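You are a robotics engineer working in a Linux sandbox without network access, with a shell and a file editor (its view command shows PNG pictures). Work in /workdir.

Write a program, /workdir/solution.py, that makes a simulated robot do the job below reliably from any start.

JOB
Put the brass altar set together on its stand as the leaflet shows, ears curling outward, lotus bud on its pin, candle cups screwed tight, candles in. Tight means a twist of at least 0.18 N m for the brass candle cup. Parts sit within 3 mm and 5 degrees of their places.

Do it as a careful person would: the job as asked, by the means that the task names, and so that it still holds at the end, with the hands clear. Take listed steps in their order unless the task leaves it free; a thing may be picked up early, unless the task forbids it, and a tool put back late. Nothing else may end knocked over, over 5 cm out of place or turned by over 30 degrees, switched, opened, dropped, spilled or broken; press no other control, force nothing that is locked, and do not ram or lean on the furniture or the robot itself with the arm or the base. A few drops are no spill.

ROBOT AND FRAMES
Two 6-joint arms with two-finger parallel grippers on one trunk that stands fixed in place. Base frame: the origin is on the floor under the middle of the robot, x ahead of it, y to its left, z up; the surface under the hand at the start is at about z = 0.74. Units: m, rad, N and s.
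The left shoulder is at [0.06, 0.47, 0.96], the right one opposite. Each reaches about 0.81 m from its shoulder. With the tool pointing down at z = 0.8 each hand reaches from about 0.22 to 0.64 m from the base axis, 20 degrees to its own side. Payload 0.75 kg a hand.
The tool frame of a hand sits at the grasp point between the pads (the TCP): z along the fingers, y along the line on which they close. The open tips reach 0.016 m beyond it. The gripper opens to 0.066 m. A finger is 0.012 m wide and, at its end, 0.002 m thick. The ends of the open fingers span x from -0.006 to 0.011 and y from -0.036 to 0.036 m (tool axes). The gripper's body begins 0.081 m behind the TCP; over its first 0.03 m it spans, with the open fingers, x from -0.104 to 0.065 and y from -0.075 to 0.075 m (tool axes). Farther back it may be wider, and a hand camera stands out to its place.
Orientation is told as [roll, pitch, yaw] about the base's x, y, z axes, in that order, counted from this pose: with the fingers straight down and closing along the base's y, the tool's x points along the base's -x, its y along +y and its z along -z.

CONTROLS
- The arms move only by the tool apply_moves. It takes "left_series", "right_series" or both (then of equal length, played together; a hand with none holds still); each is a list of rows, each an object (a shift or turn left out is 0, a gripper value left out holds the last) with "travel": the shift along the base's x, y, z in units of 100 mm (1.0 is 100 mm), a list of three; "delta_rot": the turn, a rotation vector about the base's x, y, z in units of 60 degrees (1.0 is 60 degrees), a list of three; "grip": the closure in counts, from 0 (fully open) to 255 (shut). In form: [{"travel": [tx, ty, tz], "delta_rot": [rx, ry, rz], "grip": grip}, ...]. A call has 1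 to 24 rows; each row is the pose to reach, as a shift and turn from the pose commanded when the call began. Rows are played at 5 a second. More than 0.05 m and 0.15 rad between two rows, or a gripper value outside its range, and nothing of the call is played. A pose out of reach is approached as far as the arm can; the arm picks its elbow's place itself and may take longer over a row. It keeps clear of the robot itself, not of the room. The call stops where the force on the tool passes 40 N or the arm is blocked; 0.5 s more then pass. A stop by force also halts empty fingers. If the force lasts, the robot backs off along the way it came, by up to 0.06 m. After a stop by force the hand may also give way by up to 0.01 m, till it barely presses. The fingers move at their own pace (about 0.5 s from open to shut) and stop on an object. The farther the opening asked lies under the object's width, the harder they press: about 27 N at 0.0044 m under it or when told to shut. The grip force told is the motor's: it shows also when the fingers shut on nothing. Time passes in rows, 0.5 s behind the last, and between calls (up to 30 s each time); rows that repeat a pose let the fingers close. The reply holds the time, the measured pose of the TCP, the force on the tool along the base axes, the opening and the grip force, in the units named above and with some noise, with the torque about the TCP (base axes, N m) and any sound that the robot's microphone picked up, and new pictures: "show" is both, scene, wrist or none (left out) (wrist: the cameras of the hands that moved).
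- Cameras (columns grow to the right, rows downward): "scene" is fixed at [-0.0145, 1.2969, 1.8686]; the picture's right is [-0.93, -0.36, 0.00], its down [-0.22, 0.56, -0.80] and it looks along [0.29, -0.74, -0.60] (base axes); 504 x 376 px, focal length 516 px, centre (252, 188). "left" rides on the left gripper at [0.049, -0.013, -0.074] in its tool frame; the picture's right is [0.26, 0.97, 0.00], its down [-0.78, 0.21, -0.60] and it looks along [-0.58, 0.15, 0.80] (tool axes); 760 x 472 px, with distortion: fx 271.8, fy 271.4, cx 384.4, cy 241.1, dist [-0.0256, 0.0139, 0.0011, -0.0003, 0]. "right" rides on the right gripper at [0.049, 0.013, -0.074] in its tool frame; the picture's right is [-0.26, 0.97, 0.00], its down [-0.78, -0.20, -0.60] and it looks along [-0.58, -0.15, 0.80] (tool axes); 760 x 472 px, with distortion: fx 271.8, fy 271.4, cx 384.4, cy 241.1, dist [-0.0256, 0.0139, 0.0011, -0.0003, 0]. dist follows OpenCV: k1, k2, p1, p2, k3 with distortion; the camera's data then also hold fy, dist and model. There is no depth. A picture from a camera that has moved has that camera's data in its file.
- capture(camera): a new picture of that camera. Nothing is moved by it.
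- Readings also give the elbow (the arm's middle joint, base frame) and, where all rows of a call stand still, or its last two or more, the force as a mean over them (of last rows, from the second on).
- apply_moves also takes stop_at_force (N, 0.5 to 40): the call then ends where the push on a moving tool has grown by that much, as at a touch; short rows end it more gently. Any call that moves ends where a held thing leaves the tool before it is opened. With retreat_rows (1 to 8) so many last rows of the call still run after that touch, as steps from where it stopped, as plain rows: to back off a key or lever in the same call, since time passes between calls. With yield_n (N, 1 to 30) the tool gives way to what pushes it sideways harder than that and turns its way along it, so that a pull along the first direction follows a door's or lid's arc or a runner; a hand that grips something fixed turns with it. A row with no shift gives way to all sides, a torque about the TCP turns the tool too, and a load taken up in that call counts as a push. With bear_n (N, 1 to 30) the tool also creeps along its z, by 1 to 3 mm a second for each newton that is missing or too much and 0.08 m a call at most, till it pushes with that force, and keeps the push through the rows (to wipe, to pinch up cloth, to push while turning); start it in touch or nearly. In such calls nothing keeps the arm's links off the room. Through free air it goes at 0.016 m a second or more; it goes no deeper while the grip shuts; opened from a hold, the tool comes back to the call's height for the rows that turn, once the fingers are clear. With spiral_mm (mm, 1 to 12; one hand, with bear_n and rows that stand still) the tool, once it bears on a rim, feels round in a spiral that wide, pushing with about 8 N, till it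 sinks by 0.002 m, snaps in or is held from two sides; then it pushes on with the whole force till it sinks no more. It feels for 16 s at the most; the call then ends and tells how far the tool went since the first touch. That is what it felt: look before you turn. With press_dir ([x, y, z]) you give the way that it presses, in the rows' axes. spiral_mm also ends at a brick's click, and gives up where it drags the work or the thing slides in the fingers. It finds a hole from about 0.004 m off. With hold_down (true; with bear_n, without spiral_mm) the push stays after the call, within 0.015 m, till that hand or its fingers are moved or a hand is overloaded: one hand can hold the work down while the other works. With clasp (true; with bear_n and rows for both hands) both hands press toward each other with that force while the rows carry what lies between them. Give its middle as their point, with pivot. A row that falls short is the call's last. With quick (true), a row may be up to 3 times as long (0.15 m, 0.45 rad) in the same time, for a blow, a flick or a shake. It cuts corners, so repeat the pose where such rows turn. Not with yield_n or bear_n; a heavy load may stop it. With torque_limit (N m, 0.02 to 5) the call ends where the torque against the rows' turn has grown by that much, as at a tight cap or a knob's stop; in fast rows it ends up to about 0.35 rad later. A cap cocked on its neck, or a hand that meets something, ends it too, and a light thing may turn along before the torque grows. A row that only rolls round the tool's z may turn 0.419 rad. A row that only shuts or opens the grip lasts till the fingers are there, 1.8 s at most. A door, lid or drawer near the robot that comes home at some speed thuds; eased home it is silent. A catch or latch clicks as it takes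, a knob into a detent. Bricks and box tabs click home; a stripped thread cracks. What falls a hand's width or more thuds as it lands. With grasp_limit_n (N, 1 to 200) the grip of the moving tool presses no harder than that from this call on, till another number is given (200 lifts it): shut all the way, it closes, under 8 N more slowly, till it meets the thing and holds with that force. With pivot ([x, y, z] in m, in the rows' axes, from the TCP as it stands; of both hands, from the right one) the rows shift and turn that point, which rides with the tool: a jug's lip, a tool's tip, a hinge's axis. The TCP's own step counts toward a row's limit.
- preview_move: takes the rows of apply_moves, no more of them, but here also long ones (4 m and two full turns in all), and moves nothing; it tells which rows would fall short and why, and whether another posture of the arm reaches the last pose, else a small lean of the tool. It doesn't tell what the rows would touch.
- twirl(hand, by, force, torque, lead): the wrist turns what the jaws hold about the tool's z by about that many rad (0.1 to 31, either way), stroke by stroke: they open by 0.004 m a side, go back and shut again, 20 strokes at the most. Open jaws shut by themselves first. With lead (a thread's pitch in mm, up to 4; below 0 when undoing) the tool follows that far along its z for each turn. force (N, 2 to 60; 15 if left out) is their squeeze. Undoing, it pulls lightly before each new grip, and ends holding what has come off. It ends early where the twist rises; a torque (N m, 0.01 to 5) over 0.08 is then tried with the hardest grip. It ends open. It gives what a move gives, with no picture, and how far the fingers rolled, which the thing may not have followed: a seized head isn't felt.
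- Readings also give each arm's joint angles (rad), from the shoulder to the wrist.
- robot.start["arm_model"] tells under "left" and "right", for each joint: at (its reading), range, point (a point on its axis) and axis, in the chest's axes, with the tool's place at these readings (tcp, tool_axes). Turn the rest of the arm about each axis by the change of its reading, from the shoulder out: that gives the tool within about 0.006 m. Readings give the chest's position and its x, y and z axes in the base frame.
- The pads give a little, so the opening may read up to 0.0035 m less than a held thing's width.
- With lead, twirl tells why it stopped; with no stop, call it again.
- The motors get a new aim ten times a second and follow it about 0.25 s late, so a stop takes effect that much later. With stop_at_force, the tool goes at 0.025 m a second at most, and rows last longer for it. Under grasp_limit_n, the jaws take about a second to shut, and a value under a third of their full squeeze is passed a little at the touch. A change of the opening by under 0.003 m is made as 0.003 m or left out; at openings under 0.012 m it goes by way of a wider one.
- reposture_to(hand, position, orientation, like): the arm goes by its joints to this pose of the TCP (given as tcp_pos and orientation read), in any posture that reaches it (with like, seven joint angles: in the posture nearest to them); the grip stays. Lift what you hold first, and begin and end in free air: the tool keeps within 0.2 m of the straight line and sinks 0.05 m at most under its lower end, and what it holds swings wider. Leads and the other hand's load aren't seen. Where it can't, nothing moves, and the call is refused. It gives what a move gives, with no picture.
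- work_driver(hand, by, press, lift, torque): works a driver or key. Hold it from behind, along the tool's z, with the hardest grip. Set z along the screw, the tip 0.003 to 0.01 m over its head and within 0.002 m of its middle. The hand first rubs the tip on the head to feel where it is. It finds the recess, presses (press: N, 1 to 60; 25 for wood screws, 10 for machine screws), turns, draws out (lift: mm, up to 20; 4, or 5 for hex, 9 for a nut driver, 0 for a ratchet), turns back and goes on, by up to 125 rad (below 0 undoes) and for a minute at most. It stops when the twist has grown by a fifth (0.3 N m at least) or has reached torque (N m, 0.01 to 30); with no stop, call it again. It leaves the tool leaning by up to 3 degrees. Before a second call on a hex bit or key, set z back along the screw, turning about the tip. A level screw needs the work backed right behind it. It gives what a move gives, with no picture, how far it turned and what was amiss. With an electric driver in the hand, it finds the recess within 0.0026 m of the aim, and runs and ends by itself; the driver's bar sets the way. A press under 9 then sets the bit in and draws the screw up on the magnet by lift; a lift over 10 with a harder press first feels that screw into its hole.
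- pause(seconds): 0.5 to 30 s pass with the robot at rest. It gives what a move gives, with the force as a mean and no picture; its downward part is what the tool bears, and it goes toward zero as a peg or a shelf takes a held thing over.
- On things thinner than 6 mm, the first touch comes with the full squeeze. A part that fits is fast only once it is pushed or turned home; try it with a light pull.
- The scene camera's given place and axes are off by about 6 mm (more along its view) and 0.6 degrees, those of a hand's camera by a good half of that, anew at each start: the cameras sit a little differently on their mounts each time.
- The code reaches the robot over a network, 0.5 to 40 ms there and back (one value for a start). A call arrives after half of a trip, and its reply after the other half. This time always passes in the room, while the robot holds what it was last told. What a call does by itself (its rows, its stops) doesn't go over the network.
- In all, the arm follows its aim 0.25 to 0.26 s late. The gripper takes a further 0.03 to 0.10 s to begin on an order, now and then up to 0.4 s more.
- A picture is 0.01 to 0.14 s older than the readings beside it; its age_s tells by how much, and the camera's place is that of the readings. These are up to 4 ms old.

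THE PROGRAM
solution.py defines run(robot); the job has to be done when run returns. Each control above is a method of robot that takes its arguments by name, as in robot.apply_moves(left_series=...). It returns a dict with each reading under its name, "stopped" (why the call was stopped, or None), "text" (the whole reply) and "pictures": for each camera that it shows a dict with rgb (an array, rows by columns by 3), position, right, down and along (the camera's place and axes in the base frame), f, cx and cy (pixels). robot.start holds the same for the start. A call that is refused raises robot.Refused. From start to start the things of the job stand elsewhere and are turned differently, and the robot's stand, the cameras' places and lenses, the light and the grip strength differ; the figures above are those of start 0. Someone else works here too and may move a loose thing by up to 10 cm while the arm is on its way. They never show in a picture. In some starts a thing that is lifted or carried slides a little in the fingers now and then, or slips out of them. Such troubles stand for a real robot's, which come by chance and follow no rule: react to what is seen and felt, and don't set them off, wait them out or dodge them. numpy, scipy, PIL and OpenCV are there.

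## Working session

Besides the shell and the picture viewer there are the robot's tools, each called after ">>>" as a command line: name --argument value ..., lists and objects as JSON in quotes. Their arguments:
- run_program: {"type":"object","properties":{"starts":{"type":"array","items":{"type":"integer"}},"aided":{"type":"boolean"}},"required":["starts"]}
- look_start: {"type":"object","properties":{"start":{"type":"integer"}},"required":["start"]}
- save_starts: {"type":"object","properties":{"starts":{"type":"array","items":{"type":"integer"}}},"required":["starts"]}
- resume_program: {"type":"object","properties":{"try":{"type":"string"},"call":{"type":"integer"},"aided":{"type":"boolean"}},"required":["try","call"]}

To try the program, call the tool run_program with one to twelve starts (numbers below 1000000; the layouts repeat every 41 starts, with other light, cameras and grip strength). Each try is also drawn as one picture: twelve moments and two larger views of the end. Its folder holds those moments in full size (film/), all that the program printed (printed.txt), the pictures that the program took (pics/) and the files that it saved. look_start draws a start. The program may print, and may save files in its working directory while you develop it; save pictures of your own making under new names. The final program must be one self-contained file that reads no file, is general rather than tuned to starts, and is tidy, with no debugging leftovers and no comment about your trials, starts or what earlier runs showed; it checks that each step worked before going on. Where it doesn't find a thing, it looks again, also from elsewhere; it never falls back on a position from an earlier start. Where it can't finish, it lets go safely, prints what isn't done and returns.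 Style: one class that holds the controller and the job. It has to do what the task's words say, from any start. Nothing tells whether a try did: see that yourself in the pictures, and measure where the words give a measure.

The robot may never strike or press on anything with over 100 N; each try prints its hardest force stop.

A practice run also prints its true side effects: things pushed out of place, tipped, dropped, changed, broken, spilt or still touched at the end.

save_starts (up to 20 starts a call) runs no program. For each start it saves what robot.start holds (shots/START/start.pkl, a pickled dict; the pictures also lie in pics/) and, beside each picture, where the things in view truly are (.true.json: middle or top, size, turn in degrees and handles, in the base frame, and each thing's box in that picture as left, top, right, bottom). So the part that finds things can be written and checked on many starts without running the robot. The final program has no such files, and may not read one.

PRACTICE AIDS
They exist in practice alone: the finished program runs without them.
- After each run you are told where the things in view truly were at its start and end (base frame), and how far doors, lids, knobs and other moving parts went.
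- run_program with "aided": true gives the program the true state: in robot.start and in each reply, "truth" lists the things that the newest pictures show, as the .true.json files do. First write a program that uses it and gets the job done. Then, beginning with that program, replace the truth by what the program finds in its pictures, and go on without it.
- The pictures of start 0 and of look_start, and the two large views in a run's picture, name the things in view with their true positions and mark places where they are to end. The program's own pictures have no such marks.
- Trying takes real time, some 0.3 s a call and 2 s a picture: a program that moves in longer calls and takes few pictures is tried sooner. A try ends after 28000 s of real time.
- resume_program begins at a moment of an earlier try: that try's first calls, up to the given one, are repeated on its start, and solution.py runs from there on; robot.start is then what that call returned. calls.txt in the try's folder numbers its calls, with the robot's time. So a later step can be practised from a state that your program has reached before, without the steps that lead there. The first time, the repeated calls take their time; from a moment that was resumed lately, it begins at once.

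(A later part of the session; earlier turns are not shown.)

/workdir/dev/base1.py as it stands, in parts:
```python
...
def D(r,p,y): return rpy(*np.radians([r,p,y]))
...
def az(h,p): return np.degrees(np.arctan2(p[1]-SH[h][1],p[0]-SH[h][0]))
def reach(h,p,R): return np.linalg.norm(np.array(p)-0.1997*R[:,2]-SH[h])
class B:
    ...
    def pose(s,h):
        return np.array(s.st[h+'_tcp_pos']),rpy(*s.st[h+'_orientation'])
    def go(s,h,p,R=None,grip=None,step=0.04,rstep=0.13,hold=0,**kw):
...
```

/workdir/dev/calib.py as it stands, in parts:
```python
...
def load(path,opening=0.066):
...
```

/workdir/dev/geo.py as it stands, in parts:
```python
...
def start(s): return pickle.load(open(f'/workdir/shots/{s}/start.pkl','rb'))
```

View /workdir/dev/v/a.png

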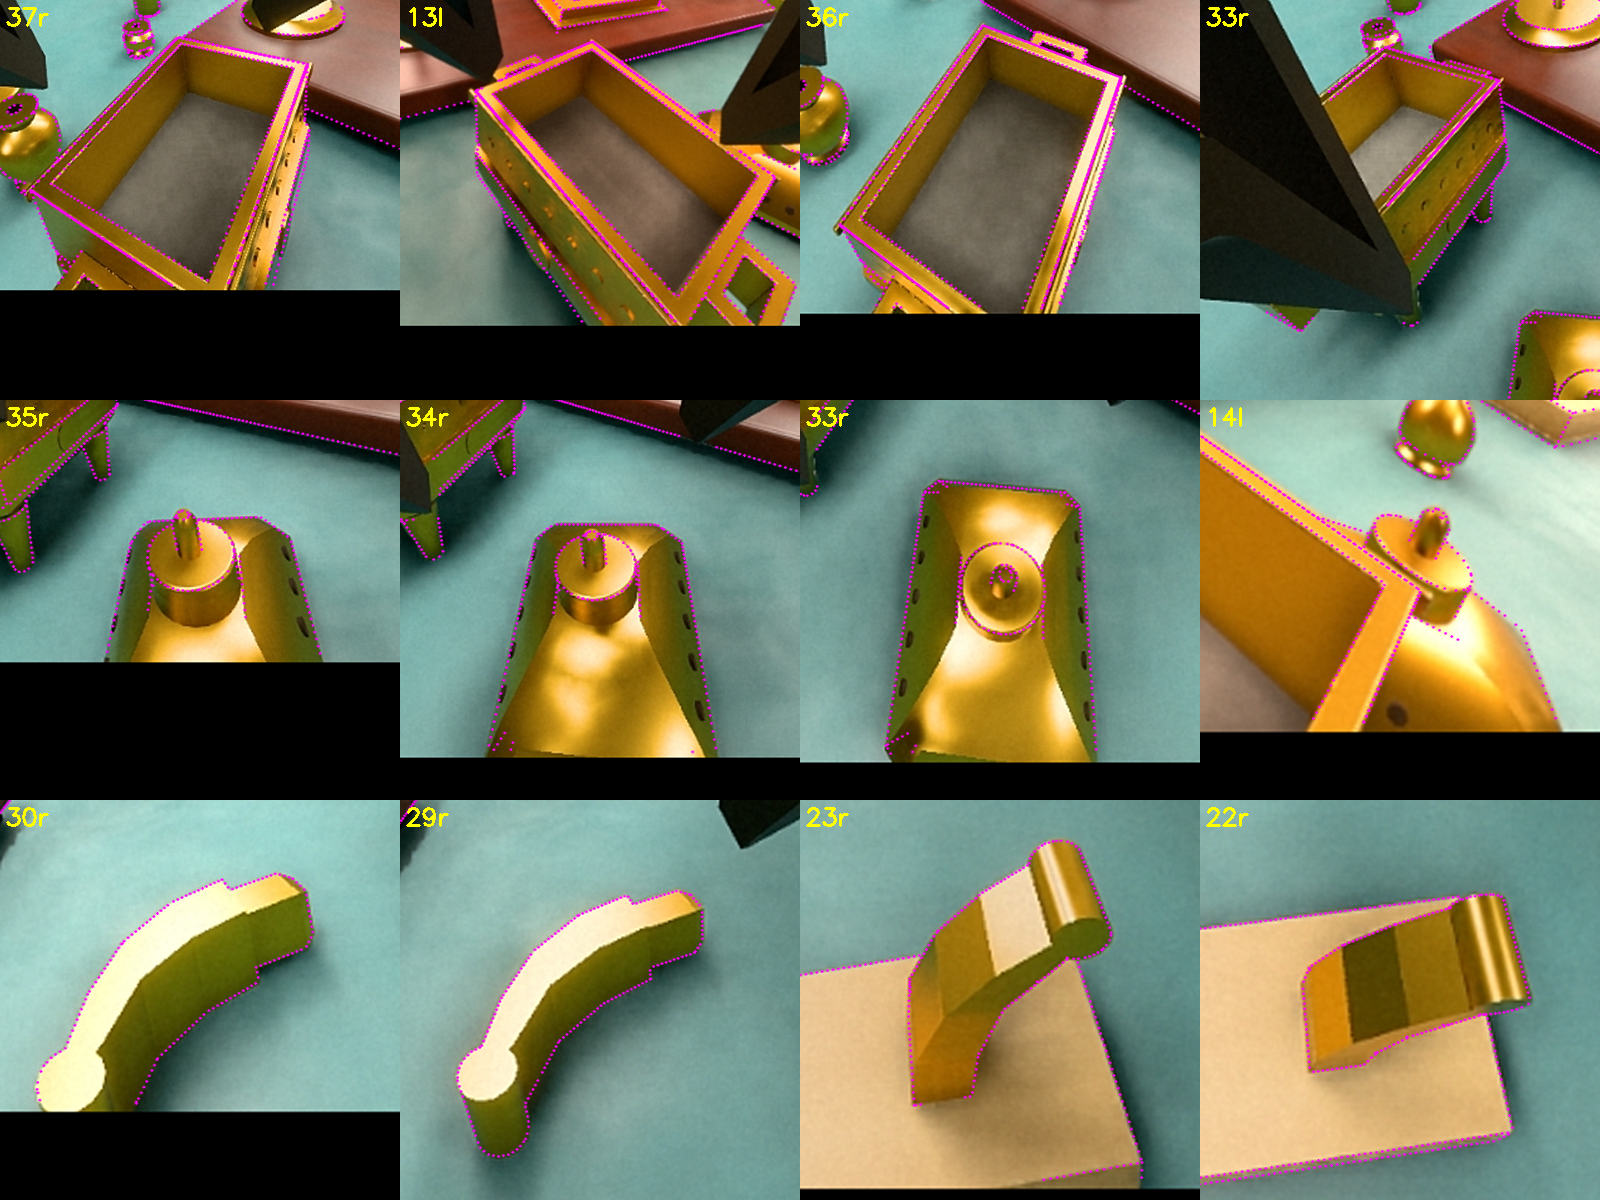

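```bash
cd /workdir/dev && sed -i 's/,-yaw))/,-float(yaw)))/' t9.py && python3 t9.py
```

```text
0 [ 0.532 -0.03  90.   ] truth  pot [([0.374, 0.052], -167.0)] lid [([0.359, -0.05], -147.0)]
1 [ 0.488 -0.03  90.   ] truth  pot [([0.295, 0.257], -76.0)] lid [([0.342, -0.045], 0.0)]
2 [ 0.428 -0.006 90.   ] truth  pot [([0.274, 0.175], 135.0)] lid [([0.311, 0.021], 103.0)]
3 [ 0.492  0.07  90.   ] truth  pot [([0.314, 0.189], 4.0)] lid [([0.511, -0.198], -168.0)]
4 [ 0.596  0.114 90.   ] truth  pot [([0.429, 0.328], -109.0)] lid [([0.371, 0.086], 71.0)]
5 [ 0.476 -0.134 90.   ] truth  pot [([0.273, -0.017], -18.0)] lid [([0.317, -0.137], -54.0)]
6 [ 0.48   0.006 90.   ] truth  pot [([0.349, 0.317], -150.0)] lid [([0.354, -0.011], -60.0)]
7 [ 0.492 -0.034 90.   ] truth  pot [([0.286, 0.147], -109.0)] lid [([0.327, -0.076], -97.0)]
8 [ 0.588  0.05  90.   ] truth  pot [([0.415, 0.153], 110.0)] lid [([0.448, -0.052], 62.0)]
9 [ 0.464  0.006 90.   ] truth  pot [([0.301, 0.25], -156.0)] lid [([0.315, -0.049], 48.0)]
10 [ 0.572 -0.026 94.   ] truth  pot [([0.464, 0.165], 86.0)] lid [([0.44, -0.04], 165.0)]
11 [ 0.464 -0.122 94.   ] truth  pot [([0.363, 0.053], -87.0)] lid [([0.293, -0.063], -19.0)]
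12 [ 0.464  0.126 90.   ] truth  pot [([0.326, 0.211], 88.0)] lid [([0.335, 0.079], 25.0)]
13 [ 0.484 -0.042 90.   ] truth  pot [([0.235, 0.093], -121.0)] lid [([0.363, -0.054], 93.0)]
14 [ 0.504 -0.042 90.   ] truth  pot [([0.358, 0.086], -101.0)] lid [([0.352, -0.069], -148.0)]
15 [ 0.496  0.054 90.   ] truth  pot [([0.361, 0.057], -101.0)] lid [([0.243, 0.169], 78.0)]
16 [ 0.48   0.054 88.   ] truth  pot [([0.28, 0.4], -151.0)] lid [([0.303, 0.202], 121.0)]
17 [ 0.524  0.006 90.   ] truth  pot [([0.326, 0.248], -152.0)] lid [([0.576, -0.268], 173.0)]
18 [ 0.512  0.082 90.   ] truth  pot [([0.334, 0.182], -177.0)] lid [([0.386, 0.07], -109.0)]
19 [ 0.516  0.094 90.   ] truth  pot [([0.346, 0.227], -173.0)] lid [([0.338, 0.044], 71.0)]
20 [ 0.528 -0.038 90.   ] truth  pot [([0.407, 0.216], 20.0)] lid [([0.364, 0.044], -164.0)]
21 [ 0.488 -0.038 90.   ] truth  pot [([0.331, 0.115], -90.0)] lid [([0.313, -0.094], 25.0)]
22 [ 0.568 -0.018 90.   ] truth  pot [([0.429, 0.099], -77.0)] lid [([0.463, -0.093], -93.0)]
23 [ 0.48  -0.162 90.   ] truth  pot [([0.566, 0.124], -53.0)] lid [([0.354, -0.064], 90.0)]
24 [ 0.524 -0.006 90.   ] truth  pot [([0.65, 0.203], 76.0)] lid [([0.378, 0.042], 170.0)]
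25 [ 0.496 -0.026 88.   ] truth  pot [([0.344, -0.073], -99.0)] lid [([0.306, 0.119], -65.0)]
26 [ 0.476  0.07  90.   ] truth  pot [([0.311, 0.244], 107.0)] lid [([0.336, 0.12], 87.0)]
27 [ 0.48  -0.074 90.   ] truth  pot [([0.244, -0.035], -85.0)] lid [([0.348, -0.151], 6.0)]
28 [ 0.536 -0.034 90.   ] truth  pot [([0.418, 0.008], 86.0)] lid [([0.33, -0.015], 70.0)]
29 [ 0.5   -0.042 90.   ] truth  pot [([0.264, -0.069], -69.0)] lid [([0.312, 0.105], -138.0)]
30 [ 0.424  0.014 92.   ] truth  pot [([0.255, 0.157], 82.0)] lid [([0.291, -0.006], 21.0)]
31 [ 0.528  0.006 90.   ] truth ([0.53, 0.01], -90.0) pot [([0.388, 0.189], 126.0)] lid [([0.386, 0.067], 83.0)]
32 [ 0.48  0.13 90.  ] truth  pot [([0.315, 0.271], -92.0)] lid [([0.305, 0.137], 143.0)]
33 [ 0.528  0.018 90.   ] truth  pot [([0.378, 0.209], 73.0)] lid [([0.401, 0.054], 70.0)]
34 [ 0.476 -0.102 90.   ] truth  pot [([0.248, 0.071], 123.0)] lid [([0.529, -0.368], -37.0)]
35 [ 0.536  0.062 90.   ] truth  pot [([0.355, 0.253], -70.0)] lid [([0.321, 0.107], -114.0)]
36 [ 0.584  0.042 90.   ] truth  pot [([0.545, 0.329], 142.0)] lid [([0.471, -0.008], -89.0)]
37 [ 0.488 -0.086 90.   ] truth  pot [([0.314, -0.027], -94.0)] lid [([0.267, -0.241], 87.0)]
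38 [ 0.54   0.018 90.   ] truth  pot [([0.325, 0.204], 142.0)] lid [([0.367, 0.04], -169.0)]
39 [ 0.476  0.026 90.   ] truth  pot [([0.338, 0.064], -54.0)] lid [([0.352, -0.057], 16.0)]
```

```bash
cd /workdir/dev && python3 - <<'E'
import pickle,numpy as np
np.set_printoptions(suppress=True,precision=4,linewidth=170)
d=pickle.load(open('../shots/0/start.pkl','rb'))
for k,v in d['arm_model']['left'].items(): print(k,np.array(v).tolist())
print([k for k in d]); print(d['left_joint angles'],d['left_tcp_pos'],d['left_orientation'],{k:v for k,v in d['pictures']['left'].items() if k!='rgb'})
for s in (1,2,3):
    e=pickle.load(open(f'../shots/{s}/start.pkl','rb')); print(e['arm_model']['left']['at'],e['arm_model']['left']['point'][:2],e['chest position'])
E
cat > exp1.py <<'E'
J=[0,1,3,4,5,6]
def frame(p=(0,0,0),R=np.eye(3)):
    T=np.eye(4); T[:3,:3]=R; T[:3,3]=p; return T
def turn(v): return Rot.from_rotvec(v).as_matrix()
def fk(m,q):
    T=frame((0,0,.96)); pts=[];axs=[]
    for i,j in enumerate(J):
        p=np.array(m['point'][j]); a=np.array(m['axis'][j]);a=a/np.linalg.norm(a); pts.append(T[:3,:3]@p+T[:3,3]); axs.append(T[:3,:3]@a)
        R=turn(a*(q[i]-m['at'][j])); T=T@frame(p-R@p,R)
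    T=T@frame(m['tcp'],Rot.from_matrix(np.array(m['tool_axes']).T).as_matrix())
    return T,np.c_[np.cross(axs,T[:3,3]-np.array(pts)),axs].T
def ik(m,T,q):
    for _ in range(20):
        F,Jc=fk(m,q); q=q+np.linalg.solve(Jc.T@Jc+1e-6*np.eye(6),Jc.T@np.r_[T[:3,3]-F[:3,3],Rot.from_matrix(T[:3,:3]@F[:3,:3].T).as_rotvec()])
    return q
def run(robot):
    np.set_printoptions(suppress=True,precision=2,linewidth=170)
    b=B(robot); b.v=False; out=[]
    for h,p,th in(('left',[.45,.15,.96],45),('right',[.42,-.3,.96],15)):
        m=robot.start['arm_model'][h]
        b.go(h,p,D(0,-th,az(h,p)),hold=2)
        if h=='left': print(b.st['text'])
        def meas(): return ik(m,frame(*b.pose(h)),np.array(b.st[h+'_joint angles'])[J])
        q0=ik(m,frame(*b.cmd[h]),meas())
        def step(d,tag='',hold=0):
            T=fk(m,q0+np.radians(d))[0]; b.go(h,T[:3,3],T[:3,:3],hold=hold)
            e=np.degrees(meas()-q0); out.append((h,tag,d,e,b.st['t'],b.st[h+'_contact_force'],b.st[h+'_torque'])); print(tag,b.st['t'],np.round(d,2),e,b.st[h+'_contact_force'],b.st[h+'_torque'])
        print(h,np.degrees(q0))
        s=np.array([1,.5,.5,2,1,2])
        for a in[0,0,2,1.7,1.4,1.1,.8,.5,.2,-.4,-1,-1.6,-1.6,-1.3,-1,-.7,-.4,0,.4,1]: step(a*s)
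        robot.pause(seconds=3); step(s,'p3'); robot.pause(seconds=20); step(s,'p20')
        for a in[-3,3,-3]: step(a*s,'big')
    pickle.dump(out,open('out.pkl','wb'))
E
cat base1.py exp1.py > ../solution.py
```

```text
at [0.917, 0.33859, 0.0, 1.29748, 0.00209, 1.52036, 0.91124]
range [[-3.05433, 3.05433], [-1.81514, 1.22173], [0.0, 0.0], [0.03491, 3.10669], [-3.05433, 3.05433], [-1.8326, 2.19911], [-3.05433, 3.05433]]
point [[0.06, 0.47, -0.0481], [0.06, 0.47, 0.0], [0.06, 0.47, 0.0], [0.1548, 0.3463, 0.2632], [0.2762, 0.1879, 0.2501], [0.3369, 0.1087, 0.2436], [0.3357, 0.1098, 0.1389]]
axis [[0.0, 0.0, -1.0], [0.7938, 0.6082, 0.0], [0.0, 0.0, 0.0], [0.7938, 0.6082, 0.0], [-0.6069, 0.7921, 0.0653], [0.7937, 0.6083, -0.0021], [0.0107, -0.0106, 0.9999]]
slides [False, False, False, False, False, False, False]
tcp [0.3348, 0.1108, 0.0439]
tool_axes [[-0.9999, 0.0048, 0.01], [0.0049, 0.9999, 0.0105], [-0.01, 0.0106, -0.9999]]
['stopped', 'text', 't', 'left_tcp_pos', 'left_orientation', 'left_contact_force', 'left_torque', 'left_opening', 'left_finger_force', 'left_joint angles', 'left_elbow', 'right_tcp_pos', 'right_orientation', 'right_contact_force', 'right_torque', 'right_opening', 'right_finger_force', 'right_joint angles', 'right_elbow', 'chest position', 'chest axes', 'pictures', 'arm_model']
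[0.916, 0.339, 0.0, 1.297, 0.002, 1.52, 0.911] [0.3349, 0.1109, 1.004] [0.011, 0.011, -0.005] {'position': array([0.2877, 0.0979, 1.0785]), 'right': array([-0.2518,  0.9676,  0.0138]), 'down': array([0.7819, 0.1951, 0.592 ]), 'along': array([ 0.5703,  0.1598, -0.8057]), 'f': 271.8, 'cx': 384.4, 'cy': 241.1, 'fy': 271.4, 'dist': array([-0.0256,  0.0139,  0.0011, -0.0003,  0.    ]), 'model': 'radial', 'age_s': 0.027}
[0.89972, 0.25377, 0.0, 1.39417, 0.00175, 1.50919, 0.89378] [[0.06, 0.47, -0.0481], [0.06, 0.47, 0.0]] [0.0002, 0.0, 0.9599]
[0.68941, 0.05428, 0.0, 1.43309, 0.00105, 1.6708, 0.68591] [[0.06, 0.47, -0.0481], [0.06, 0.47, 0.0]] [0.0001, -0.0, 0.96]
[0.41172, 0.07365, 0.0, 1.54374, -0.00087, 1.53921, 0.40963] [[0.06, 0.47, -0.0481], [0.06, 0.47, 0.0]] [-0.0, 0.0, 0.9602]
```

>>> run_program --starts '[0]' --aided true

```text
start 0: the program ran to its end; ended at 92 s after 56 calls; force stops 0; side effects: none; picture: runs/006_start0/film.png
truly, at the start (base frame, m): brass bell piece middle [0.353, 0.228, 0.755], turned -74.0 degrees; brass vase piece middle [0.646, -0.092, 0.763], turned -54.0 degrees; brass drip pan middle [0.6, 0.219, 0.747], turned 90.0 degrees; brass neck piece middle [0.459, 0.185, 0.752], turned -142.0 degrees; red altar candle middle [0.401, -0.297, 0.775], turned -97.0 degrees; brass censer ear middle [0.498, -0.296, 0.748], turned -154.0 degrees; brass bell piece middle [0.587, -0.522, 0.755], turned 46.0 degrees; brass vase piece middle [0.348, 0.143, 0.763], turned 39.0 degrees; brass drip pan middle [0.556, -0.422, 0.747], turned 161.0 degrees; brass neck piece middle [0.628, -0.273, 0.752], turned 147.0 degrees; red altar candle middle [0.396, -0.341, 0.775], turned -97.0 degrees; brass censer ear middle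 [0.382, -0.46, 0.774], turned -97.0 degrees; brass censer pot middle [0.374, 0.052, 0.777], turned -167.0 degrees; brass censer lid middle [0.359, -0.05, 0.765], turned -147.0 degrees; brass lotus bud middle [0.402, -0.176, 0.758], turned 36.0 degrees; brass candle cup middle [0.401, 0.386, 0.757], turned 57.0 degrees
truly, at the end (base frame, m): brass bell piece middle [0.353, 0.228, 0.755], turned -74.0 degrees; brass drip pan middle [0.6, 0.219, 0.747], turned 90.0 degrees; brass neck piece middle [0.459, 0.185, 0.752], turned -142.0 degrees; red altar candle middle [0.401, -0.297, 0.775], turned -97.0 degrees; brass censer ear middle [0.498, -0.296, 0.748], turned -154.0 degrees; brass bell piece middle [0.587, -0.522, 0.755], turned 46.0 degrees; brass vase piece middle [0.348, 0.143, 0.763], turned 39.0 degrees; brass drip pan middle [0.556, -0.422, 0.747], turned 161.0 degrees; brass neck piece middle [0.628, -0.273, 0.752], turned 147.0 degrees; red altar candle middle [0.396, -0.341, 0.775], turned -97.0 degrees; brass censer ear middle [0.382, -0.46, 0.774], turned -97.0 degrees; brass censer pot middle [0.374, 0.052, 0.777], turned -167.0 degrees; brass censer lid middle [0.359, -0.05, 0.765], turned -147.0 degrees; brass lotus bud middle [0.402, -0.176, 0.758], turned 36.0 degrees; brass candle cup middle [0.401, 0.386, 0.757], turned 57.0 degrees; brass candle cup middle [0.512, 0.231, 0.757], turned 174.0 degrees
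. 1. 4. 2. 4.] [ 1.81  0.81 -0.05  4.63  2.73  3.55] [0.5, -0.3, 0.9] [0.01, -0.03, -0.02]
 51.6 [1.7  0.85 0.85 3.4  1.7  3.4 ] [1.54 0.78 0.17 4.52 2.64 2.66] [1.8, 0.2, 1.4] [-0.05, 0.12, -0.02]
 52.3 [1.4 0.7 0.7 2.8 1.4 2.8] [1.14 0.81 0.12 3.99 2.47 1.99] [1.5, 1.2, 1.4] [-0.03, 0.14, 0.0]
 53.0 [1.1  0.55 0.55 2.2  1.1  2.2 ] [0.6  0.82 0.13 3.71 2.01 0.96] [2.6, 1.1, 1.1] [-0.02, 0.12, -0.04]
 53.8 [0.8 0.4 0.4 1.6 0.8 1.6] [0.33 0.85 0.06 2.84 1.83 0.49] [1.5, 0.6, -0.8] [-0.02, 0.14, 0.04]
 54.5 [0.5  0.25 0.25 1.   0.5  1.  ] [0.33 0.82 0.1  2.08 1.39 0.11] [2.6, 0.4, -0.6] [-0.01, 0.11, -0.01]
 55.2 [0.2 0.1 0.1 0.4 0.2 0.4] [ 0.02  0.82  0.03  1.62  1.42 -0.49] [1.1, 0.2, -0.9] [-0.04, 0.1, 0.0]
 55.9 [-0.4 -0.2 -0.2 -0.8 -0.4 -0.8] [-0.73  0.41  0.1   0.68  0.69 -1.98] [0.6, 0.9, -1.6] [-0.05, 0.12, -0.01]
 56.6 [-1.  -0.5 -0.5 -2.  -1.  -2. ] [-1.41  0.14 -0.25 -0.25  0.05 -3.59] [0.9, -0.6, -1.7] [0.0, 0.13, -0.02]
 57.3 [-1.6 -0.8 -0.8 -3.2 -1.6 -3.2] [-2.08 -0.05 -0.57 -1.6  -0.51 -4.74] [-1.0, 0.0, -1.9] [-0.01, 0.14, -0.04]
 58.0 [-1.6 -0.8 -0.8 -3.2 -1.6 -3.2] [-2.11 -0.02 -0.68 -1.55 -0.43 -4.9 ] [0.1, -0.3, -2.1] [-0.01, 0.07, 0.0]
 58.8 [-1.3  -0.65 -0.65 -2.6  -1.3  -2.6 ] [-1.97 -0.03 -0.64 -1.38 -0.58 -4.26] [0.4, 0.4, -1.4] [-0.01, -0.11, 0.02]
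 59.5 [-1.  -0.5 -0.5 -2.  -1.  -2. ] [-1.52 -0.02 -0.68 -0.92 -0.37 -3.45] [1.4, -0.2, -0.4] [0.0, -0.1, 0.01]
 60.2 [-0.7  -0.35 -0.35 -1.4  -0.7  -1.4 ] [-1.41 -0.07 -0.62 -0.12 -0.14 -3.04] [1.7, 0.2, -0.7] [-0.01, -0.1, 0.04]
 60.9 [-0.4 -0.2 -0.2 -0.8 -0.4 -0.8] [-0.74 -0.08 -0.64 -0.04  0.29 -1.95] [1.5, 0.6, -0.8] [0.01, -0.1, 0.02]
 61.6 [0. 0. 0. 0. 0. 0.] [-0.47 -0.05 -0.36  1.06  0.53 -1.28] [3.0, 0.6, 0.2] [-0.01, -0.06, 0.0]
 62.3 [0.4 0.2 0.2 0.8 0.4 0.8] [-0.13 -0.07 -0.13  2.04  0.7  -0.56] [1.6, -0.4, 0.5] [0.03, -0.13, 0.0]
 63.1 [1.  0.5 0.5 2.  1.  2. ] [ 0.66  0.15 -0.17  2.77  1.63  1.11] [0.3, 0.4, 0.5] [0.0, -0.11, -0.01]
p3 67.3 [1.  0.5 0.5 2.  1.  2. ] [ 0.65  0.18 -0.13  3.07  1.67  1.1 ] [1.2, 0.3, 1.6] [0.01, -0.05, 0.02]
p20 88.5 [1.  0.5 0.5 2.  1.  2. ] [ 0.65  0.18 -0.13  3.07  1.67  1.1 ] [0.9, 0.3, 1.1] [0.0, -0.06, 0.01]
big 89.4 [-3.  -1.5 -1.5 -6.  -3.  -6. ] [-3.27 -1.25 -1.01 -4.39 -1.79 -7.41] [0.3, -0.1, -2.2] [0.01, 0.12, -0.01]
big 90.5 [3.  1.5 1.5 6.  3.  6. ] [2.89 0.97 0.88 6.65 3.23 5.33] [0.3, 0.5, 1.0] [0.0, -0.14, 0.03]
big 91.7 [-3.  -1.5 -1.5 -6.  -3.  -6. ] [-3.02 -0.79 -1.69 -4.44 -1.39 -6.79] [0.4, 0.1, -2.7] [-0.01, 0.12, -0.04]
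```

```bash
cd /workdir && head -62 runs/006_start0/printed.txt; head -5 runs/006_start0/calls.txt | cut -c1-300
```

```text
t: 2.5
left_tcp_pos: [0.4493, 0.1493, 0.9565]
left_orientation: [-0.014, -0.772, -0.691]
left_contact_force: [3.1, -2.3, -0.5]
left_mean force: [2.13, -2.13, -0.06]
left_torque: [0.07, 0.06, -0.03]
left_opening: 0.066
left_finger_force: 0.1
left_joint angles: [0.681, 0.152, 0.0, 1.934, 0.077, 0.288, -0.08]
left_elbow: [0.1411, 0.4039, 1.248]
right_tcp_pos: [0.3222, -0.1433, 1.015]
right_orientation: [-0.01, 0.009, 0.003]
right_contact_force: [0.8, 0.1, 0.4]
right_mean force: [0.18, -0.2, 0.24]
right_torque: [0.0, 0.0, 0.01]
right_opening: 0.066
right_finger_force: 0.2
right_joint angles: [0.894, 0.216, 0.0, 1.438, 0.002, 1.501, 0.888]
right_elbow: [0.1371, -0.374, 1.2399]
left joints allow a turn about the tool's z of: [2.967, -3.142]
chest position: [-0.0, -0.0002, 0.9599]
chest axes: [[1.0, 0.0, 0.0], [0.0, 1.0, 0.0], [0.0, 0.0, 1.0]]
left [ 39.37   8.22 111.14   0.01  15.67  -0.06]
 3.2 [0. 0. 0. 0. 0. 0.] [-0.37  0.46 -0.28  4.33  0.64 -4.58] [2.2, -2.0, 1.0] [0.08, 0.08, 0.01]
 4.0 [0. 0. 0. 0. 0. 0.] [-0.37  0.46 -0.28  4.33  0.64 -4.58] [2.5, -3.1, -0.4] [0.08, 0.07, -0.03]
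 5.0 [2. 1. 1. 4. 2. 4.] [ 1.36  0.5   0.66  8.13  2.38 -0.52] [-0.1, -0.6, 1.2] [-0.07, -0.09, 0.01]
 5.8 [1.7  0.85 0.85 3.4  1.7  3.4 ] [1.37 0.55 0.62 6.74 2.57 0.26] [-0.4, 0.1, 0.6] [-0.02, -0.01, 0.0]
 6.5 [1.4 0.7 0.7 2.8 1.4 2.8] [ 1.14  0.51  0.64  6.37  2.34 -0.55] [0.9, 0.1, 0.3] [0.1, 0.06, -0.02]
 7.2 [1.1  0.55 0.55 2.2  1.1  2.2 ] [ 0.84  0.5   0.68  6.53  1.56 -2.3 ] [0.6, 0.3, 0.7] [0.01, 0.12, 0.05]
 8.0 [0.8 0.4 0.4 1.6 0.8 1.6] [ 0.6   0.51  0.67  5.67  1.52 -2.47] [-0.6, 0.4, -0.8] [0.03, 0.01, 0.0]
 8.7 [0.5  0.25 0.25 1.   0.5  1.  ] [ 0.18  0.5   0.61  5.76  1.38 -3.85] [-1.8, -0.4, -0.3] [0.08, 0.05, -0.05]
 9.4 [0.2 0.1 0.1 0.4 0.2 0.4] [-0.11  0.49  0.63  5.    0.72 -4.04] [-0.2, 0.5, -1.8] [-0.06, -0.03, 0.02]
 10.1 [-0.4 -0.2 -0.2 -0.8 -0.4 -0.8] [-0.76  0.46  0.44  4.75  0.33 -6.35] [-1.0, -1.0, -2.2] [0.04, 0.08, 0.0]
 10.8 [-1.  -0.5 -0.5 -2.  -1.  -2. ] [-1.34  0.36 -0.04  3.98 -0.15 -7.79] [1.1, 0.0, -3.4] [0.01, 0.1, 0.0]
 11.6 [-1.6 -0.8 -0.8 -3.2 -1.6 -3.2] [-1.72  0.04 -0.65  1.3  -0.42 -7.48] [0.7, 0.0, -2.2] [-0.01, 0.09, 0.01]
 12.3 [-1.6 -0.8 -0.8 -3.2 -1.6 -3.2] [-1.86 -0.03 -0.72  1.9  -0.59 -8.36] [2.2, -0.8, -1.9] [0.03, 0.06, -0.02]
 13.0 [-1.3  -0.65 -0.65 -2.6  -1.3  -2.6 ] [-1.73 -0.03 -0.72  1.05 -0.5  -6.46] [1.4, -1.3, -1.7] [-0.07, -0.06, -0.01]
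 13.7 [-1.  -0.5 -0.5 -2.  -1.  -2. ] [-1.65 -0.02 -0.67  4.67 -0.35 -9.06] [0.4, -1.6, -0.6] [-0.04, -0.13, 0.01]
 14.4 [-0.7  -0.35 -0.35 -1.4  -0.7  -1.4 ] [-1.36  0.02 -0.64  4.28 -0.27 -7.34] [2.4, -1.6, 0.4] [-0.06, -0.04, 0.02]
 15.1 [-0.4 -0.2 -0.2 -0.8 -0.4 -0.8] [-0.8  -0.   -0.62  3.36  0.44 -5.24] [0.5, 0.2, -0.2] [-0.04, -0.09, -0.02]
 15.8 [0. 0. 0. 0. 0. 0.] [-0.35  0.03 -0.53  3.15  0.66 -3.23] [1.7, -1.5, 0.1] [-0.1, -0.12, -0.02]
 16.5 [0.4 0.2 0.2 0.8 0.4 0.8] [ 0.1   0.02 -0.13  3.7   0.82 -2.16] [1.2, -0.3, 0.1] [-0.1, -0.11, 0.03]
 17.3 [1.  0.5 0.5 2.  1.  2. ] [ 0.36  0.02  0.18  6.02  1.5  -2.53] [0.1, 0.7, 0.3] [-0.01, -0.13, 0.0]
p3 21.6 [1.  0.5 0.5 2.  1.  2. ] [ 0.45  0.    0.41  6.11  1.46 -2.49] [0.4, -1.0, 0.8] [-0.02, -0.03, -0.04]
p20 42.8 [1.  0.5 0.5 2.  1.  2. ] [ 0.46  0.02  0.34  6.06  1.61 -2.43] [-0.5, -0.4, 0.8] [0.01, -0.1, -0.02]
big 44.0 [-3.  -1.5 -1.5 -6.  -3.  -6. ] [ -3.65  -0.53  -0.94   1.2   -2.39 -13.44] [0.9, -0.9, -2.9] [0.03, 0.1, 0.02]
big 45.3 [3.  1.5 1.5 6.  3.  6. ] [2.33 1.32 0.79 9.64 3.32 1.75] [-0.2, 0.4, 0.4] [-0.04, -0.08, -0.02]
big 46.6 [-3.  -1.5 -1.5 -6.  -3.  -6. ] [ -3.73  -0.2   -1.57   1.63  -1.75 -14.1 ] [0.4, -0.3, -2.2] [0.06, 0.11, -0.03]
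right [ 25.29   1.18 109.46  -0.01  54.4   -0.03]
 49.2 [0. 0. 0. 0. 0. 0.] [-0.41  0.68 -0.92  1.11  1.22 -1.07] [3.8, 1.2, 0.8] [-0.08, 0.12, 0.01]
 49.9 [0. 0. 0. 0. 0. 0.] [-0.41  0.68 -0.92  1.11  1.22 -1.07] [3.2, 1.8, 0.6] [-0.05, 0.13, -0.01]
 50.8 [2. 1. 1. 4. 2. 4.] [ 1.81  0.81 -0.05  4.63  2.73  3.55] [0.5, -0.3, 0.9] [0.01, -0.03, -0.02]
 51.6 [1.7  0.85 0.85 3.4  1.7  3.4 ] [1.54 0.78 0.17 4.52 2.64 2.66] [1.8, 0.2, 1.4] [-0.05, 0.12, -0.02]
 52.3 [1.4 0.7 0.7 2.8 1.4 2.8] [1.14 0.81 0.12 3.99 2.47 1.99] [1.5, 1.2, 1.4] [-0.03, 0.14, 0.0]
 53.0 [1.1  0.55 0.55 2.2  1.1  2.2 ] [0.6  0.82 0.13 3.71 2.01 0.96] [2.6, 1.1, 1.1] [-0.02, 0.12, -0.04]
 53.8 [0.8 0.4 0.4 1.6 0.8 1.6] [0.33 0.85 0.06 2.84 1.83 0.49] [1.5, 0.6, -0.8] [-0.02, 0.14, 0.04]
 54.5 [0.5  0.25 0.25 1.   0.5  1.  ] [0.33 0.82 0.1  2.08 1.39 0.11] [2.6, 0.4, -0.6] [-0.01, 0.11, -0.01]
 55.2 [0.2 0.1 0.1 0.4 0.2 0.4] [ 0.02  0.82  0.03  1.62  1.42 -0.49] [1.1, 0.2, -0.9] [-0.04, 0.1, 0.0]
 55.9 [-0.4 -0.2 -0.2 -0.8 -0.4 -0.8] [-0.73  0.41  0.1   0.68  0.69 -1.98] [0.6, 0.9, -1.6] [-0.05, 0.12, -0.01]
 56.6 [-1.  -0.5 -0.5 -2.  -1.  -2. ] [-1.41  0.14 -0.25 -0.25  0.05 -3.59] [0.9, -0.6, -1.7] [0.0, 0.13, -0.02]
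 57.3 [-1.6 -0.8 -0.8 -3.2 -1.6 -3.2] [-2.08 -0.05 -0.57 -1.6  -0.51 -4.74] [-1.0, 0.0, -1.9] [-0.01, 0.14, -0.04]
 58.0 [-1.6 -0.8 -0.8 -3.2 -1.6 -3.2] [-2.11 -0.02 -0.68 -1.55 -0.43 -4.9 ] [0.1, -0.3, -2.1] [-0.01, 0.07, 0.0]
1 2.5 s apply_moves
2 3.2 s apply_moves
3 4.0 s apply_moves
4 5.0 s apply_moves
5 5.8 s apply_moves
```

```bash
cd /workdir/dev && cat > /tmp/a.py <<'E'
exec(open('base1.py').read()); exec(open('exp1.py').read())
np.set_printoptions(suppress=True,precision=1,linewidth=170)
out=pickle.load(open('../runs/006_start0/out.pkl','rb')); AM=pickle.load(open('../shots/0/start.pkl','rb'))['arm_model']
Q=dict(left=[39.37,8.22,111.14,0.01,15.67,-0.06],right=[25.29,1.18,109.46,-0.01,54.4,-0.03]); last=None
for h,tag,d,e,t,F,M in out:
    A=fk(AM[h],np.radians(Q[h]+d))[0]; Bm=fk(AM[h],np.radians(Q[h]+e))[0]; U=turn([0,0,np.radians(Q[h][0])*(-1 if h=='left' else 1)])
    dp=(A[:3,3]-last)@U*1000 if last is not None else 0; last=A[:3,3]
    print(h[0],tag,'step',dp,'err',(Bm[:3,3]-A[:3,3])@U*1000,np.degrees(Rot.from_matrix(Bm[:3,:3]@A[:3,:3].T).as_rotvec())@U)
E
python3 /tmp/a.py
```

```text
l  step 0 err [-0.1 -1.  -3.5] [-0.6  0.8 -0.8]
l  step [0. 0. 0.] err [-0.1 -1.  -3.5] [-0.6  0.8 -0.8]
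l  step [-10.8 -21.5 -20.2] err [1.3 0.9 6.1] [-0.6 -0.6 -0.7]
l  step [1.7 3.2 3. ] err [-0.8 -0.9  2.5] [-0.8  0.3 -0.4]
l  step [1.7 3.2 3. ] err [-1.9 -1.7  0.2] [-0.9  0.6 -0.5]
l  step [1.7 3.2 3. ] err [-1.7 -2.2 -1.2] [-0.7  0.4 -0.9]
l  step [1.6 3.2 3. ] err [-3.1 -2.4 -4.3] [-0.8  1.  -0.8]
l  step [1.6 3.2 3.1] err [-4.  -2.1 -6.5] [-0.8  1.4 -0.9]
l  step [1.5 3.2 3.1] err [-3.9 -1.8 -8.1] [-0.9  1.4 -0.6]
l  step [3.  6.4 6.2] err [ -4.9  -2.2 -12. ] [-0.9  2.  -0.9]
l  step [2.8 6.4 6.3] err [ -4.2  -2.5 -12.9] [-1.1  2.1 -0.8]
l  step [2.6 6.4 6.4] err [ -3.3  -2.9 -11.6] [-0.9  2.2 -0.6]
l  step [0. 0. 0.] err [ -2.6  -2.2 -10.1] [-0.8  1.9 -0.8]
l  step [-1.3 -3.2 -3.2] err [-1.5  0.6 -7.1] [-0.4  1.4 -0.5]
l  step [-1.3 -3.2 -3.2] err [-0.5 -0.3 -4.5] [-0.8  0.9 -1. ]
l  step [-1.4 -3.2 -3.2] err [ 0.5  0.6 -2.2] [-0.7  0.5 -0.7]
l  step [-1.4 -3.2 -3.2] err [ 0.1 -0.5 -0.8] [-0.5  0.6 -0.7]
l  step [-2.  -4.3 -4.2] err [ 1.1 -0.   1.9] [-0.5  0.1 -0.4]
l  step [-2.  -4.3 -4.1] err [ 0.7 -0.3  3. ] [-0.5 -0.1 -0.4]
l  step [-3.2 -6.4 -6.1] err [0.7 1.4 5.4] [-0.4 -0.4 -0.7]
l p3 step [0. 0. 0.] err [-0.4  0.5  4.1] [-0.5 -0.2 -0.7]
l p20 step [0. 0. 0.] err [-0.5  0.5  4. ] [-0.5 -0.1 -0.7]
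l big step [18.1 42.4 42.4] err [ -3.7   0.1 -14.7] [-0.8  2.2 -0.8]
l big step [-29.8 -63.9 -62.1] err [3.6 1.4 6. ] [-0.5 -0.7 -0.7]
l big step [29.8 63.9 62.1] err [ -2.1   0.5 -14.7] [-0.7  2.5 -1. ]
r  step [-253.5 -395.9  -32.2] err [ 0.7  0.3 -0.4] [0.8 1.  0.2]
r  step [0. 0. 0.] err [ 0.7  0.3 -0.4] [0.8 1.  0.2]
r  step [-12.7  25.1 -13.7] err [3.3 0.8 6.7] [ 0.5 -0.5  0.1]
r  step [ 2.  -3.7  1.9] err [0.5 2.3 3.8] [0.9 0.2 0.2]
r  step [ 2.  -3.7  2. ] err [-0.5  1.8  2. ] [0.9 0.6 0.2]
r  step [ 1.9 -3.8  2. ] err [-0.8  1.   0. ] [1.1 0.7 0.2]
r  step [ 1.9 -3.8  2.1] err [-1.6  0.4 -1.8] [0.9 1.1 0.2]
r  step [ 1.9 -3.8  2.1] err [-2.2  2.  -3.7] [0.8 1.3 0.3]
r  step [ 1.8 -3.8  2.1] err [-3.8  2.3 -5.6] [0.9 1.9 0.3]
r  step [ 3.6 -7.6  4.4] err [-5.2  2.  -6.9] [1.1 2.  0.3]
r  step [ 3.4 -7.6  4.5] err [-4.8  2.1 -7.1] [1.2 1.9 0.5]
r  step [ 3.3 -7.6  4.7] err [-4.8  1.1 -8. ] [1.1 2.1 0.4]
r  step [0. 0. 0.] err [-4.5  1.1 -7.6] [1.1 2.1 0.5]
r  step [-1.6  3.8 -2.4] err [-2.5 -1.3 -5.2] [0.7 1.4 0.5]
r  step [-1.6  3.8 -2.3] err [-1.2 -0.7 -3. ] [0.6 0.9 0.5]
r  step [-1.7  3.8 -2.3] err [-0.5 -1.4 -0.9] [0.8 0.6 0.4]
r  step [-1.7  3.8 -2.3] err [-0.1 -0.2  1.1] [0.4 0.4 0.5]
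r  step [-2.4  5.  -2.9] err [ 0.1 -0.3  2. ] [0.7 0.1 0.4]
r  step [-2.4  5.  -2.9] err [ 0.8 -0.1  3.6] [ 0.8 -0.3  0.4]
r  step [-3.8  7.5 -4.2] err [ 1.5 -0.1  5.8] [ 0.5 -0.4  0.3]
r p3 step [0. 0. 0.] err [1.2 0.7 5.4] [ 0.8 -0.3  0.2]
r p20 step [0. 0. 0.] err [1.2 0.7 5.4] [ 0.8 -0.3  0.2]
r big step [ 22.2 -50.6  30.8] err [-6.3  2.6 -6.6] [1.1 2.  0.4]
r big step [-35.7  75.5 -43.6] err [2.8 1.4 7. ] [ 0.5 -1.   0.3]
r big step [ 35.7 -75.5  43.6] err [-4.   4.  -6.2] [1.3 2.1 0.1]
```

```bash
mkdir -p /workdir/src && cd /workdir/src && cat > a_head.py <<'E'
"""Puts the brass altar set together on its stand with two soft arms and their hand cameras."""
import itertools
from types import SimpleNamespace as Record

import cv2
import numpy as np
from numpy.linalg import inv, norm
from scipy.optimize import linear_sum_assignment
from scipy.spatial import ConvexHull
from scipy.spatial.transform import Rotation

MM = 0.001
DEG = np.pi / 180
TABLE = 0.74
UP = np.array([0.0, 0.0, 1.0])


# ---------------------------------------------------------------- rigid frames

def frame(place=(0, 0, 0), axes=np.eye(3)):
    """Homogeneous frames from places and axes; both may be stacks."""
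    place, axes = np.asarray(place, float), np.asarray(axes, float)
    pose = np.zeros(np.broadcast_shapes(place.shape[:-1], axes.shape[:-2]) + (4, 4))
    pose[..., :3, :3], pose[..., :3, 3], pose[..., 3, 3] = axes, place, 1
    return pose


def turn(vector):
    return Rotation.from_rotvec(vector).as_matrix()


def euler(order, *angles):
    return Rotation.from_euler(order, np.stack(np.broadcast_arrays(*angles), -1)).as_matrix()


def upright(x, y, z, yaw=0.0):
    return frame((x, y, z), turn(yaw * UP))


def pointing(tilt, heading, roll=0.0):
    """Tool axes with the fingers tilted from straight down toward a heading."""
    return euler('ZYZ', heading, np.pi - tilt, roll)


def carry(pose, points):
    return np.asarray(points) @ pose[..., :3, :3].swapaxes(-1, -2) + pose[..., None, :3, 3]


def shifted(pose, shift):
    return frame(pose[..., :3, 3] + shift, pose[..., :3, :3])


def nudged(pose, step):
    """The pose after a small shift and turn about its own origin, both in the outer axes."""
    return frame(pose[:3, 3] + step[:3], turn(step[3:]) @ pose[:3, :3])


def gap(goal, pose):
    """The step that nudges pose onto goal."""
    rotation = Rotation.from_matrix(goal[..., :3, :3] @ pose[..., :3, :3].swapaxes(-1, -2))
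    return np.concatenate([goal[..., :3, 3] - pose[..., :3, 3], rotation.as_rotvec()], -1)


def wrap(angle):
    return (angle + np.pi) % (2 * np.pi) - np.pi


# ---------------------------------------------------------------- arm kinematics

def make_arm(side, start):
    """Link lengths, joint senses and ranges of one arm, taken from the robot's own description."""
    model = start['arm_model'][side]
    index = [i for i, axis in enumerate(model['axis']) if norm(axis) > 0.5]
    points, axes = np.array(model['point'])[index], np.array(model['axis'])[index]
    upper, fore, hand = points[2] - points[1], points[4] - points[2], model['tcp'] - points[4]
    sense = np.sign([axes[0, 2], 1, 1, axes[3] @ fore, 1, axes[5] @ hand])
    outward = np.cross(axes[1], UP)
    return Record(
        side=side, index=index, sense=sense, shoulder=points[1] + start['chest position'],
        upper=norm(upper), fore=norm(fore), hand=norm(hand),
        crank=np.arctan2(upper @ outward, upper[2]) - model['at'][index[1]],
        limits=np.sort(np.array(model['range'])[index] * sense[:, None]).T)


def forward(arm, q):
    """Tool poses for joint angles: waist, shoulder, elbow, forearm roll, wrist pitch, wrist roll."""
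    waist, shoulder, elbow, *wrist = np.moveaxis(q, -1, 0)
    fore = euler('ZY', waist, shoulder + elbow)
    axes = fore @ euler('ZYZ', *wrist)
    upper = euler('ZY', waist, shoulder + arm.crank)
    return frame(arm.shoulder + arm.upper * upper[..., 2] + arm.fore * fore[..., 2] + arm.hand * axes[..., 2], axes)


def inverse(arm, pose, near=np.zeros(6)):
    """Joint angles for tool poses, the wrist on the branch nearer to `near`; the elbow is straight out of reach."""
    x, y, z = np.moveaxis(pose[..., :3, 3] - arm.hand * pose[..., :3, 2] - arm.shoulder, -1, 0)
    span = np.sqrt(x * x + y * y + z * z)
    bend = np.arccos(np.clip((span ** 2 - arm.upper ** 2 - arm.fore ** 2) / (2 * arm.upper * arm.fore), -1, 1))
    lean = np.arccos(z / span) - np.arctan2(arm.fore * np.sin(bend), arm.upper + arm.fore * np.cos(bend))
    waist = np.arctan2(y, x)
    m = euler('ZY', waist, lean + bend).swapaxes(-1, -2) @ pose[..., :3, :3]
    roll = np.arctan2(m[..., 1, 2], m[..., 0, 2])
    twist = wrap(np.arctan2(m[..., 1, 0] - m[..., 0, 1], m[..., 0, 0] + m[..., 1, 1]) - roll)
    flip = abs(wrap(roll - near[..., 3])) > np.pi / 2
    pitch = np.arccos(np.clip(m[..., 2, 2], -1, 1)) * (1 - 2 * flip)
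    return np.stack([waist, lean - arm.crank, bend + arm.crank,
                     wrap(roll + np.pi * flip), pitch, wrap(twist + np.pi * flip)], -1)


def wrist_loads(q):
    """Smoothed sense of the hand's weight on the three wrist joints, which takes up their play."""
    fore = euler('ZY', q[..., 0], q[..., 1] + q[..., 2])
    pitch = (fore @ euler('ZY', q[..., 3], 0))[..., 1]
    axes = fore @ euler('ZYZ', q[..., 3], q[..., 4], q[..., 5])
    moment = np.cross(axes @ HAND_WEIGHT, -UP)
    loads = np.stack([(moment * axis).sum(-1) for axis in (fore[..., 2], pitch, axes[..., 2])], -1)
    return np.tanh(loads / 0.03)


HAND_WEIGHT = 7.8 * np.array([-0.01, 0.0, 0.09])
JOINTS, BASE, MOUNT, PLAY = slice(0, 6), slice(6, 12), slice(12, 18), slice(18, 21)


def joint_errors(errors, q):
    return errors[JOINTS] + np.concatenate([0 * q[..., :3], errors[PLAY] * wrist_loads(q)], -1)


def base_error(arm, errors):
    return nudged(frame(arm.shoulder), errors[BASE]) @ frame(-arm.shoulder)


def true_pose(arm, q, errors=None):
    """Where the tool really is at joint readings q."""
    errors = arm.errors if errors is None else errors
    return base_error(arm, errors) @ forward(arm, q + joint_errors(errors, q))


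def joints_for(arm, pose, near=np.zeros(6)):
    """The joint readings at which the tool really has this pose."""
    q = inverse(arm, inv(base_error(arm, arm.errors)) @ pose, near)
    return q - joint_errors(arm.errors, q - arm.errors[JOINTS])


def read_arm(arm, reply):
    """Joint readings, refined by the finer reading of the tool's pose, and that pose."""
    q = np.array(reply[arm.side + '_joint angles'])[arm.index] * arm.sense
    pose = frame(reply[arm.side + '_tcp_pos'], euler('xyz', *reply[arm.side + '_orientation']) @ pointing(0, 0))
    weight = np.array([1, 1, 1, 0.1, 0.1, 0.1]) * 10
    here = forward(arm, q)
    slope = gap(forward(arm, q + 1e-5 * np.eye(6)), here).T / 1e-5 * weight[:, None]
    return q + np.linalg.solve(slope.T @ slope + np.eye(6), slope.T @ (gap(pose, here) * weight)), pose
E
cd ../dev && cat > t10.py <<'E'
import pickle,sys
exec(open('../src/a_head.py').read())
from scipy.optimize import least_squares
np.set_printoptions(suppress=True,precision=2,linewidth=170)
st=pickle.load(open('../shots/0/start.pkl','rb')); views,things,P=pickle.load(open('cal1.pkl','rb'))
for h in('left','right'):
    arm=make_arm(h,st); print(arm)
    vs=[v for v in views if v.h==h and v.q[0]/v.q[1]>0.45]; R=[]
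    for v in vs:
        v.qq,pose=read_arm(arm,v.st); q=np.array(v.st[h+'_joint angles'])[arm.index]*arm.sense
        R.append(np.r_[gap(pose,forward(arm,q))*[1e3,1e3,1e3,57,57,57],gap(pose,forward(arm,v.qq))*[1e3,1e3,1e3,57,57,57],abs(inverse(arm,forward(arm,q),q)-q).max()])
    print(np.mean(R,0),np.std(R,0))
    def res(x):
        return np.r_[np.ravel([gap(v.T,true_pose(arm,v.qq,x)@nudged(inv(v.tool)@v.T0,x[MOUNT]))*[1e3,1e3,1e3,170,170,170] for v in vs]),x[:6]/.1,x[6:12]/.02,x[12:15]/.004,x[15:18]/.006,x[18:]/.03]
    r=least_squares(res,np.zeros(21),loss='cauchy'); print(h,np.round(r.x,5).tolist()); e=r.fun[:-21].reshape(-1,6); print(np.median(abs(e),0),e.std(0))
E
python3 t10.py
```

```text
namespace(side='left', index=[0, 1, 3, 4, 5, 6], sense=array([-1.,  1.,  1., -1.,  1., -1.]), shoulder=array([0.06, 0.47, 0.96]), upper=np.float64(0.3058806466581369), fore=np.float64(0.29999721665375495), hand=np.float64(0.19972208190382956), crank=np.float64(0.19602771361838028), limits=array([[-3.05, -1.82,  0.03, -3.05, -1.83, -3.05],
       [ 3.05,  1.22,  3.11,  3.05,  2.2 ,  3.05]]))
[ 0.02  0.08  0.14 -0.02 -0.05  0.03 -0.02  0.02  0.   -0.01 -0.03  0.01  0.  ] [0.33 0.38 0.37 0.05 0.06 0.06 0.02 0.03 0.02 0.03 0.03 0.03 0.  ]
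left [0.02065, 0.00686, -0.00031, -0.06173, 0.02679, -0.07835, 0.00532, 0.00427, 9e-05, -0.00834, -0.00243, 0.00079, -0.00461, -0.00114, 0.00193, 0.00333, -0.00238, -2e-05, 0.01261, -0.00188, 0.00535]
[0.31 0.25 0.45 0.47 0.28 0.27] [0.94 1.13 0.54 0.53 0.47 0.7 ]
namespace(side='right', index=[0, 1, 3, 4, 5, 6], sense=array([1., 1., 1., 1., 1., 1.]), shoulder=array([ 0.06, -0.47,  0.96]), upper=np.float64(0.3058236583392462), fore=np.float64(0.30003256489921226), hand=np.float64(0.1997200791107394), crank=np.float64(0.19596878747372884), limits=array([[-3.05, -1.82,  0.03, -3.05, -1.83, -3.05],
       [ 3.05,  1.22,  3.11,  3.05,  2.2 ,  3.05]]))
[ 0.05  0.23  0.14  0.04 -0.03 -0.06 -0.01  0.02  0.   -0.   -0.01 -0.04  0.  ] [0.22 0.31 0.32 0.06 0.06 0.06 0.03 0.02 0.02 0.03 0.03 0.03 0.  ]
right [-0.0025, -0.00452, -0.00266, -0.00711, -0.03729, 0.0079, -0.00892, 0.00085, -0.00132, -0.00077, 0.00367, -0.0001, 0.00114, 0.00257, -0.00294, -0.00384, 0.00035, -0.00014, -0.00091, -0.00264, 0.00405]
[0.23 0.13 0.37 0.27 0.25 0.14] [0.67 0.48 0.51 0.42 0.64 0.24]
```

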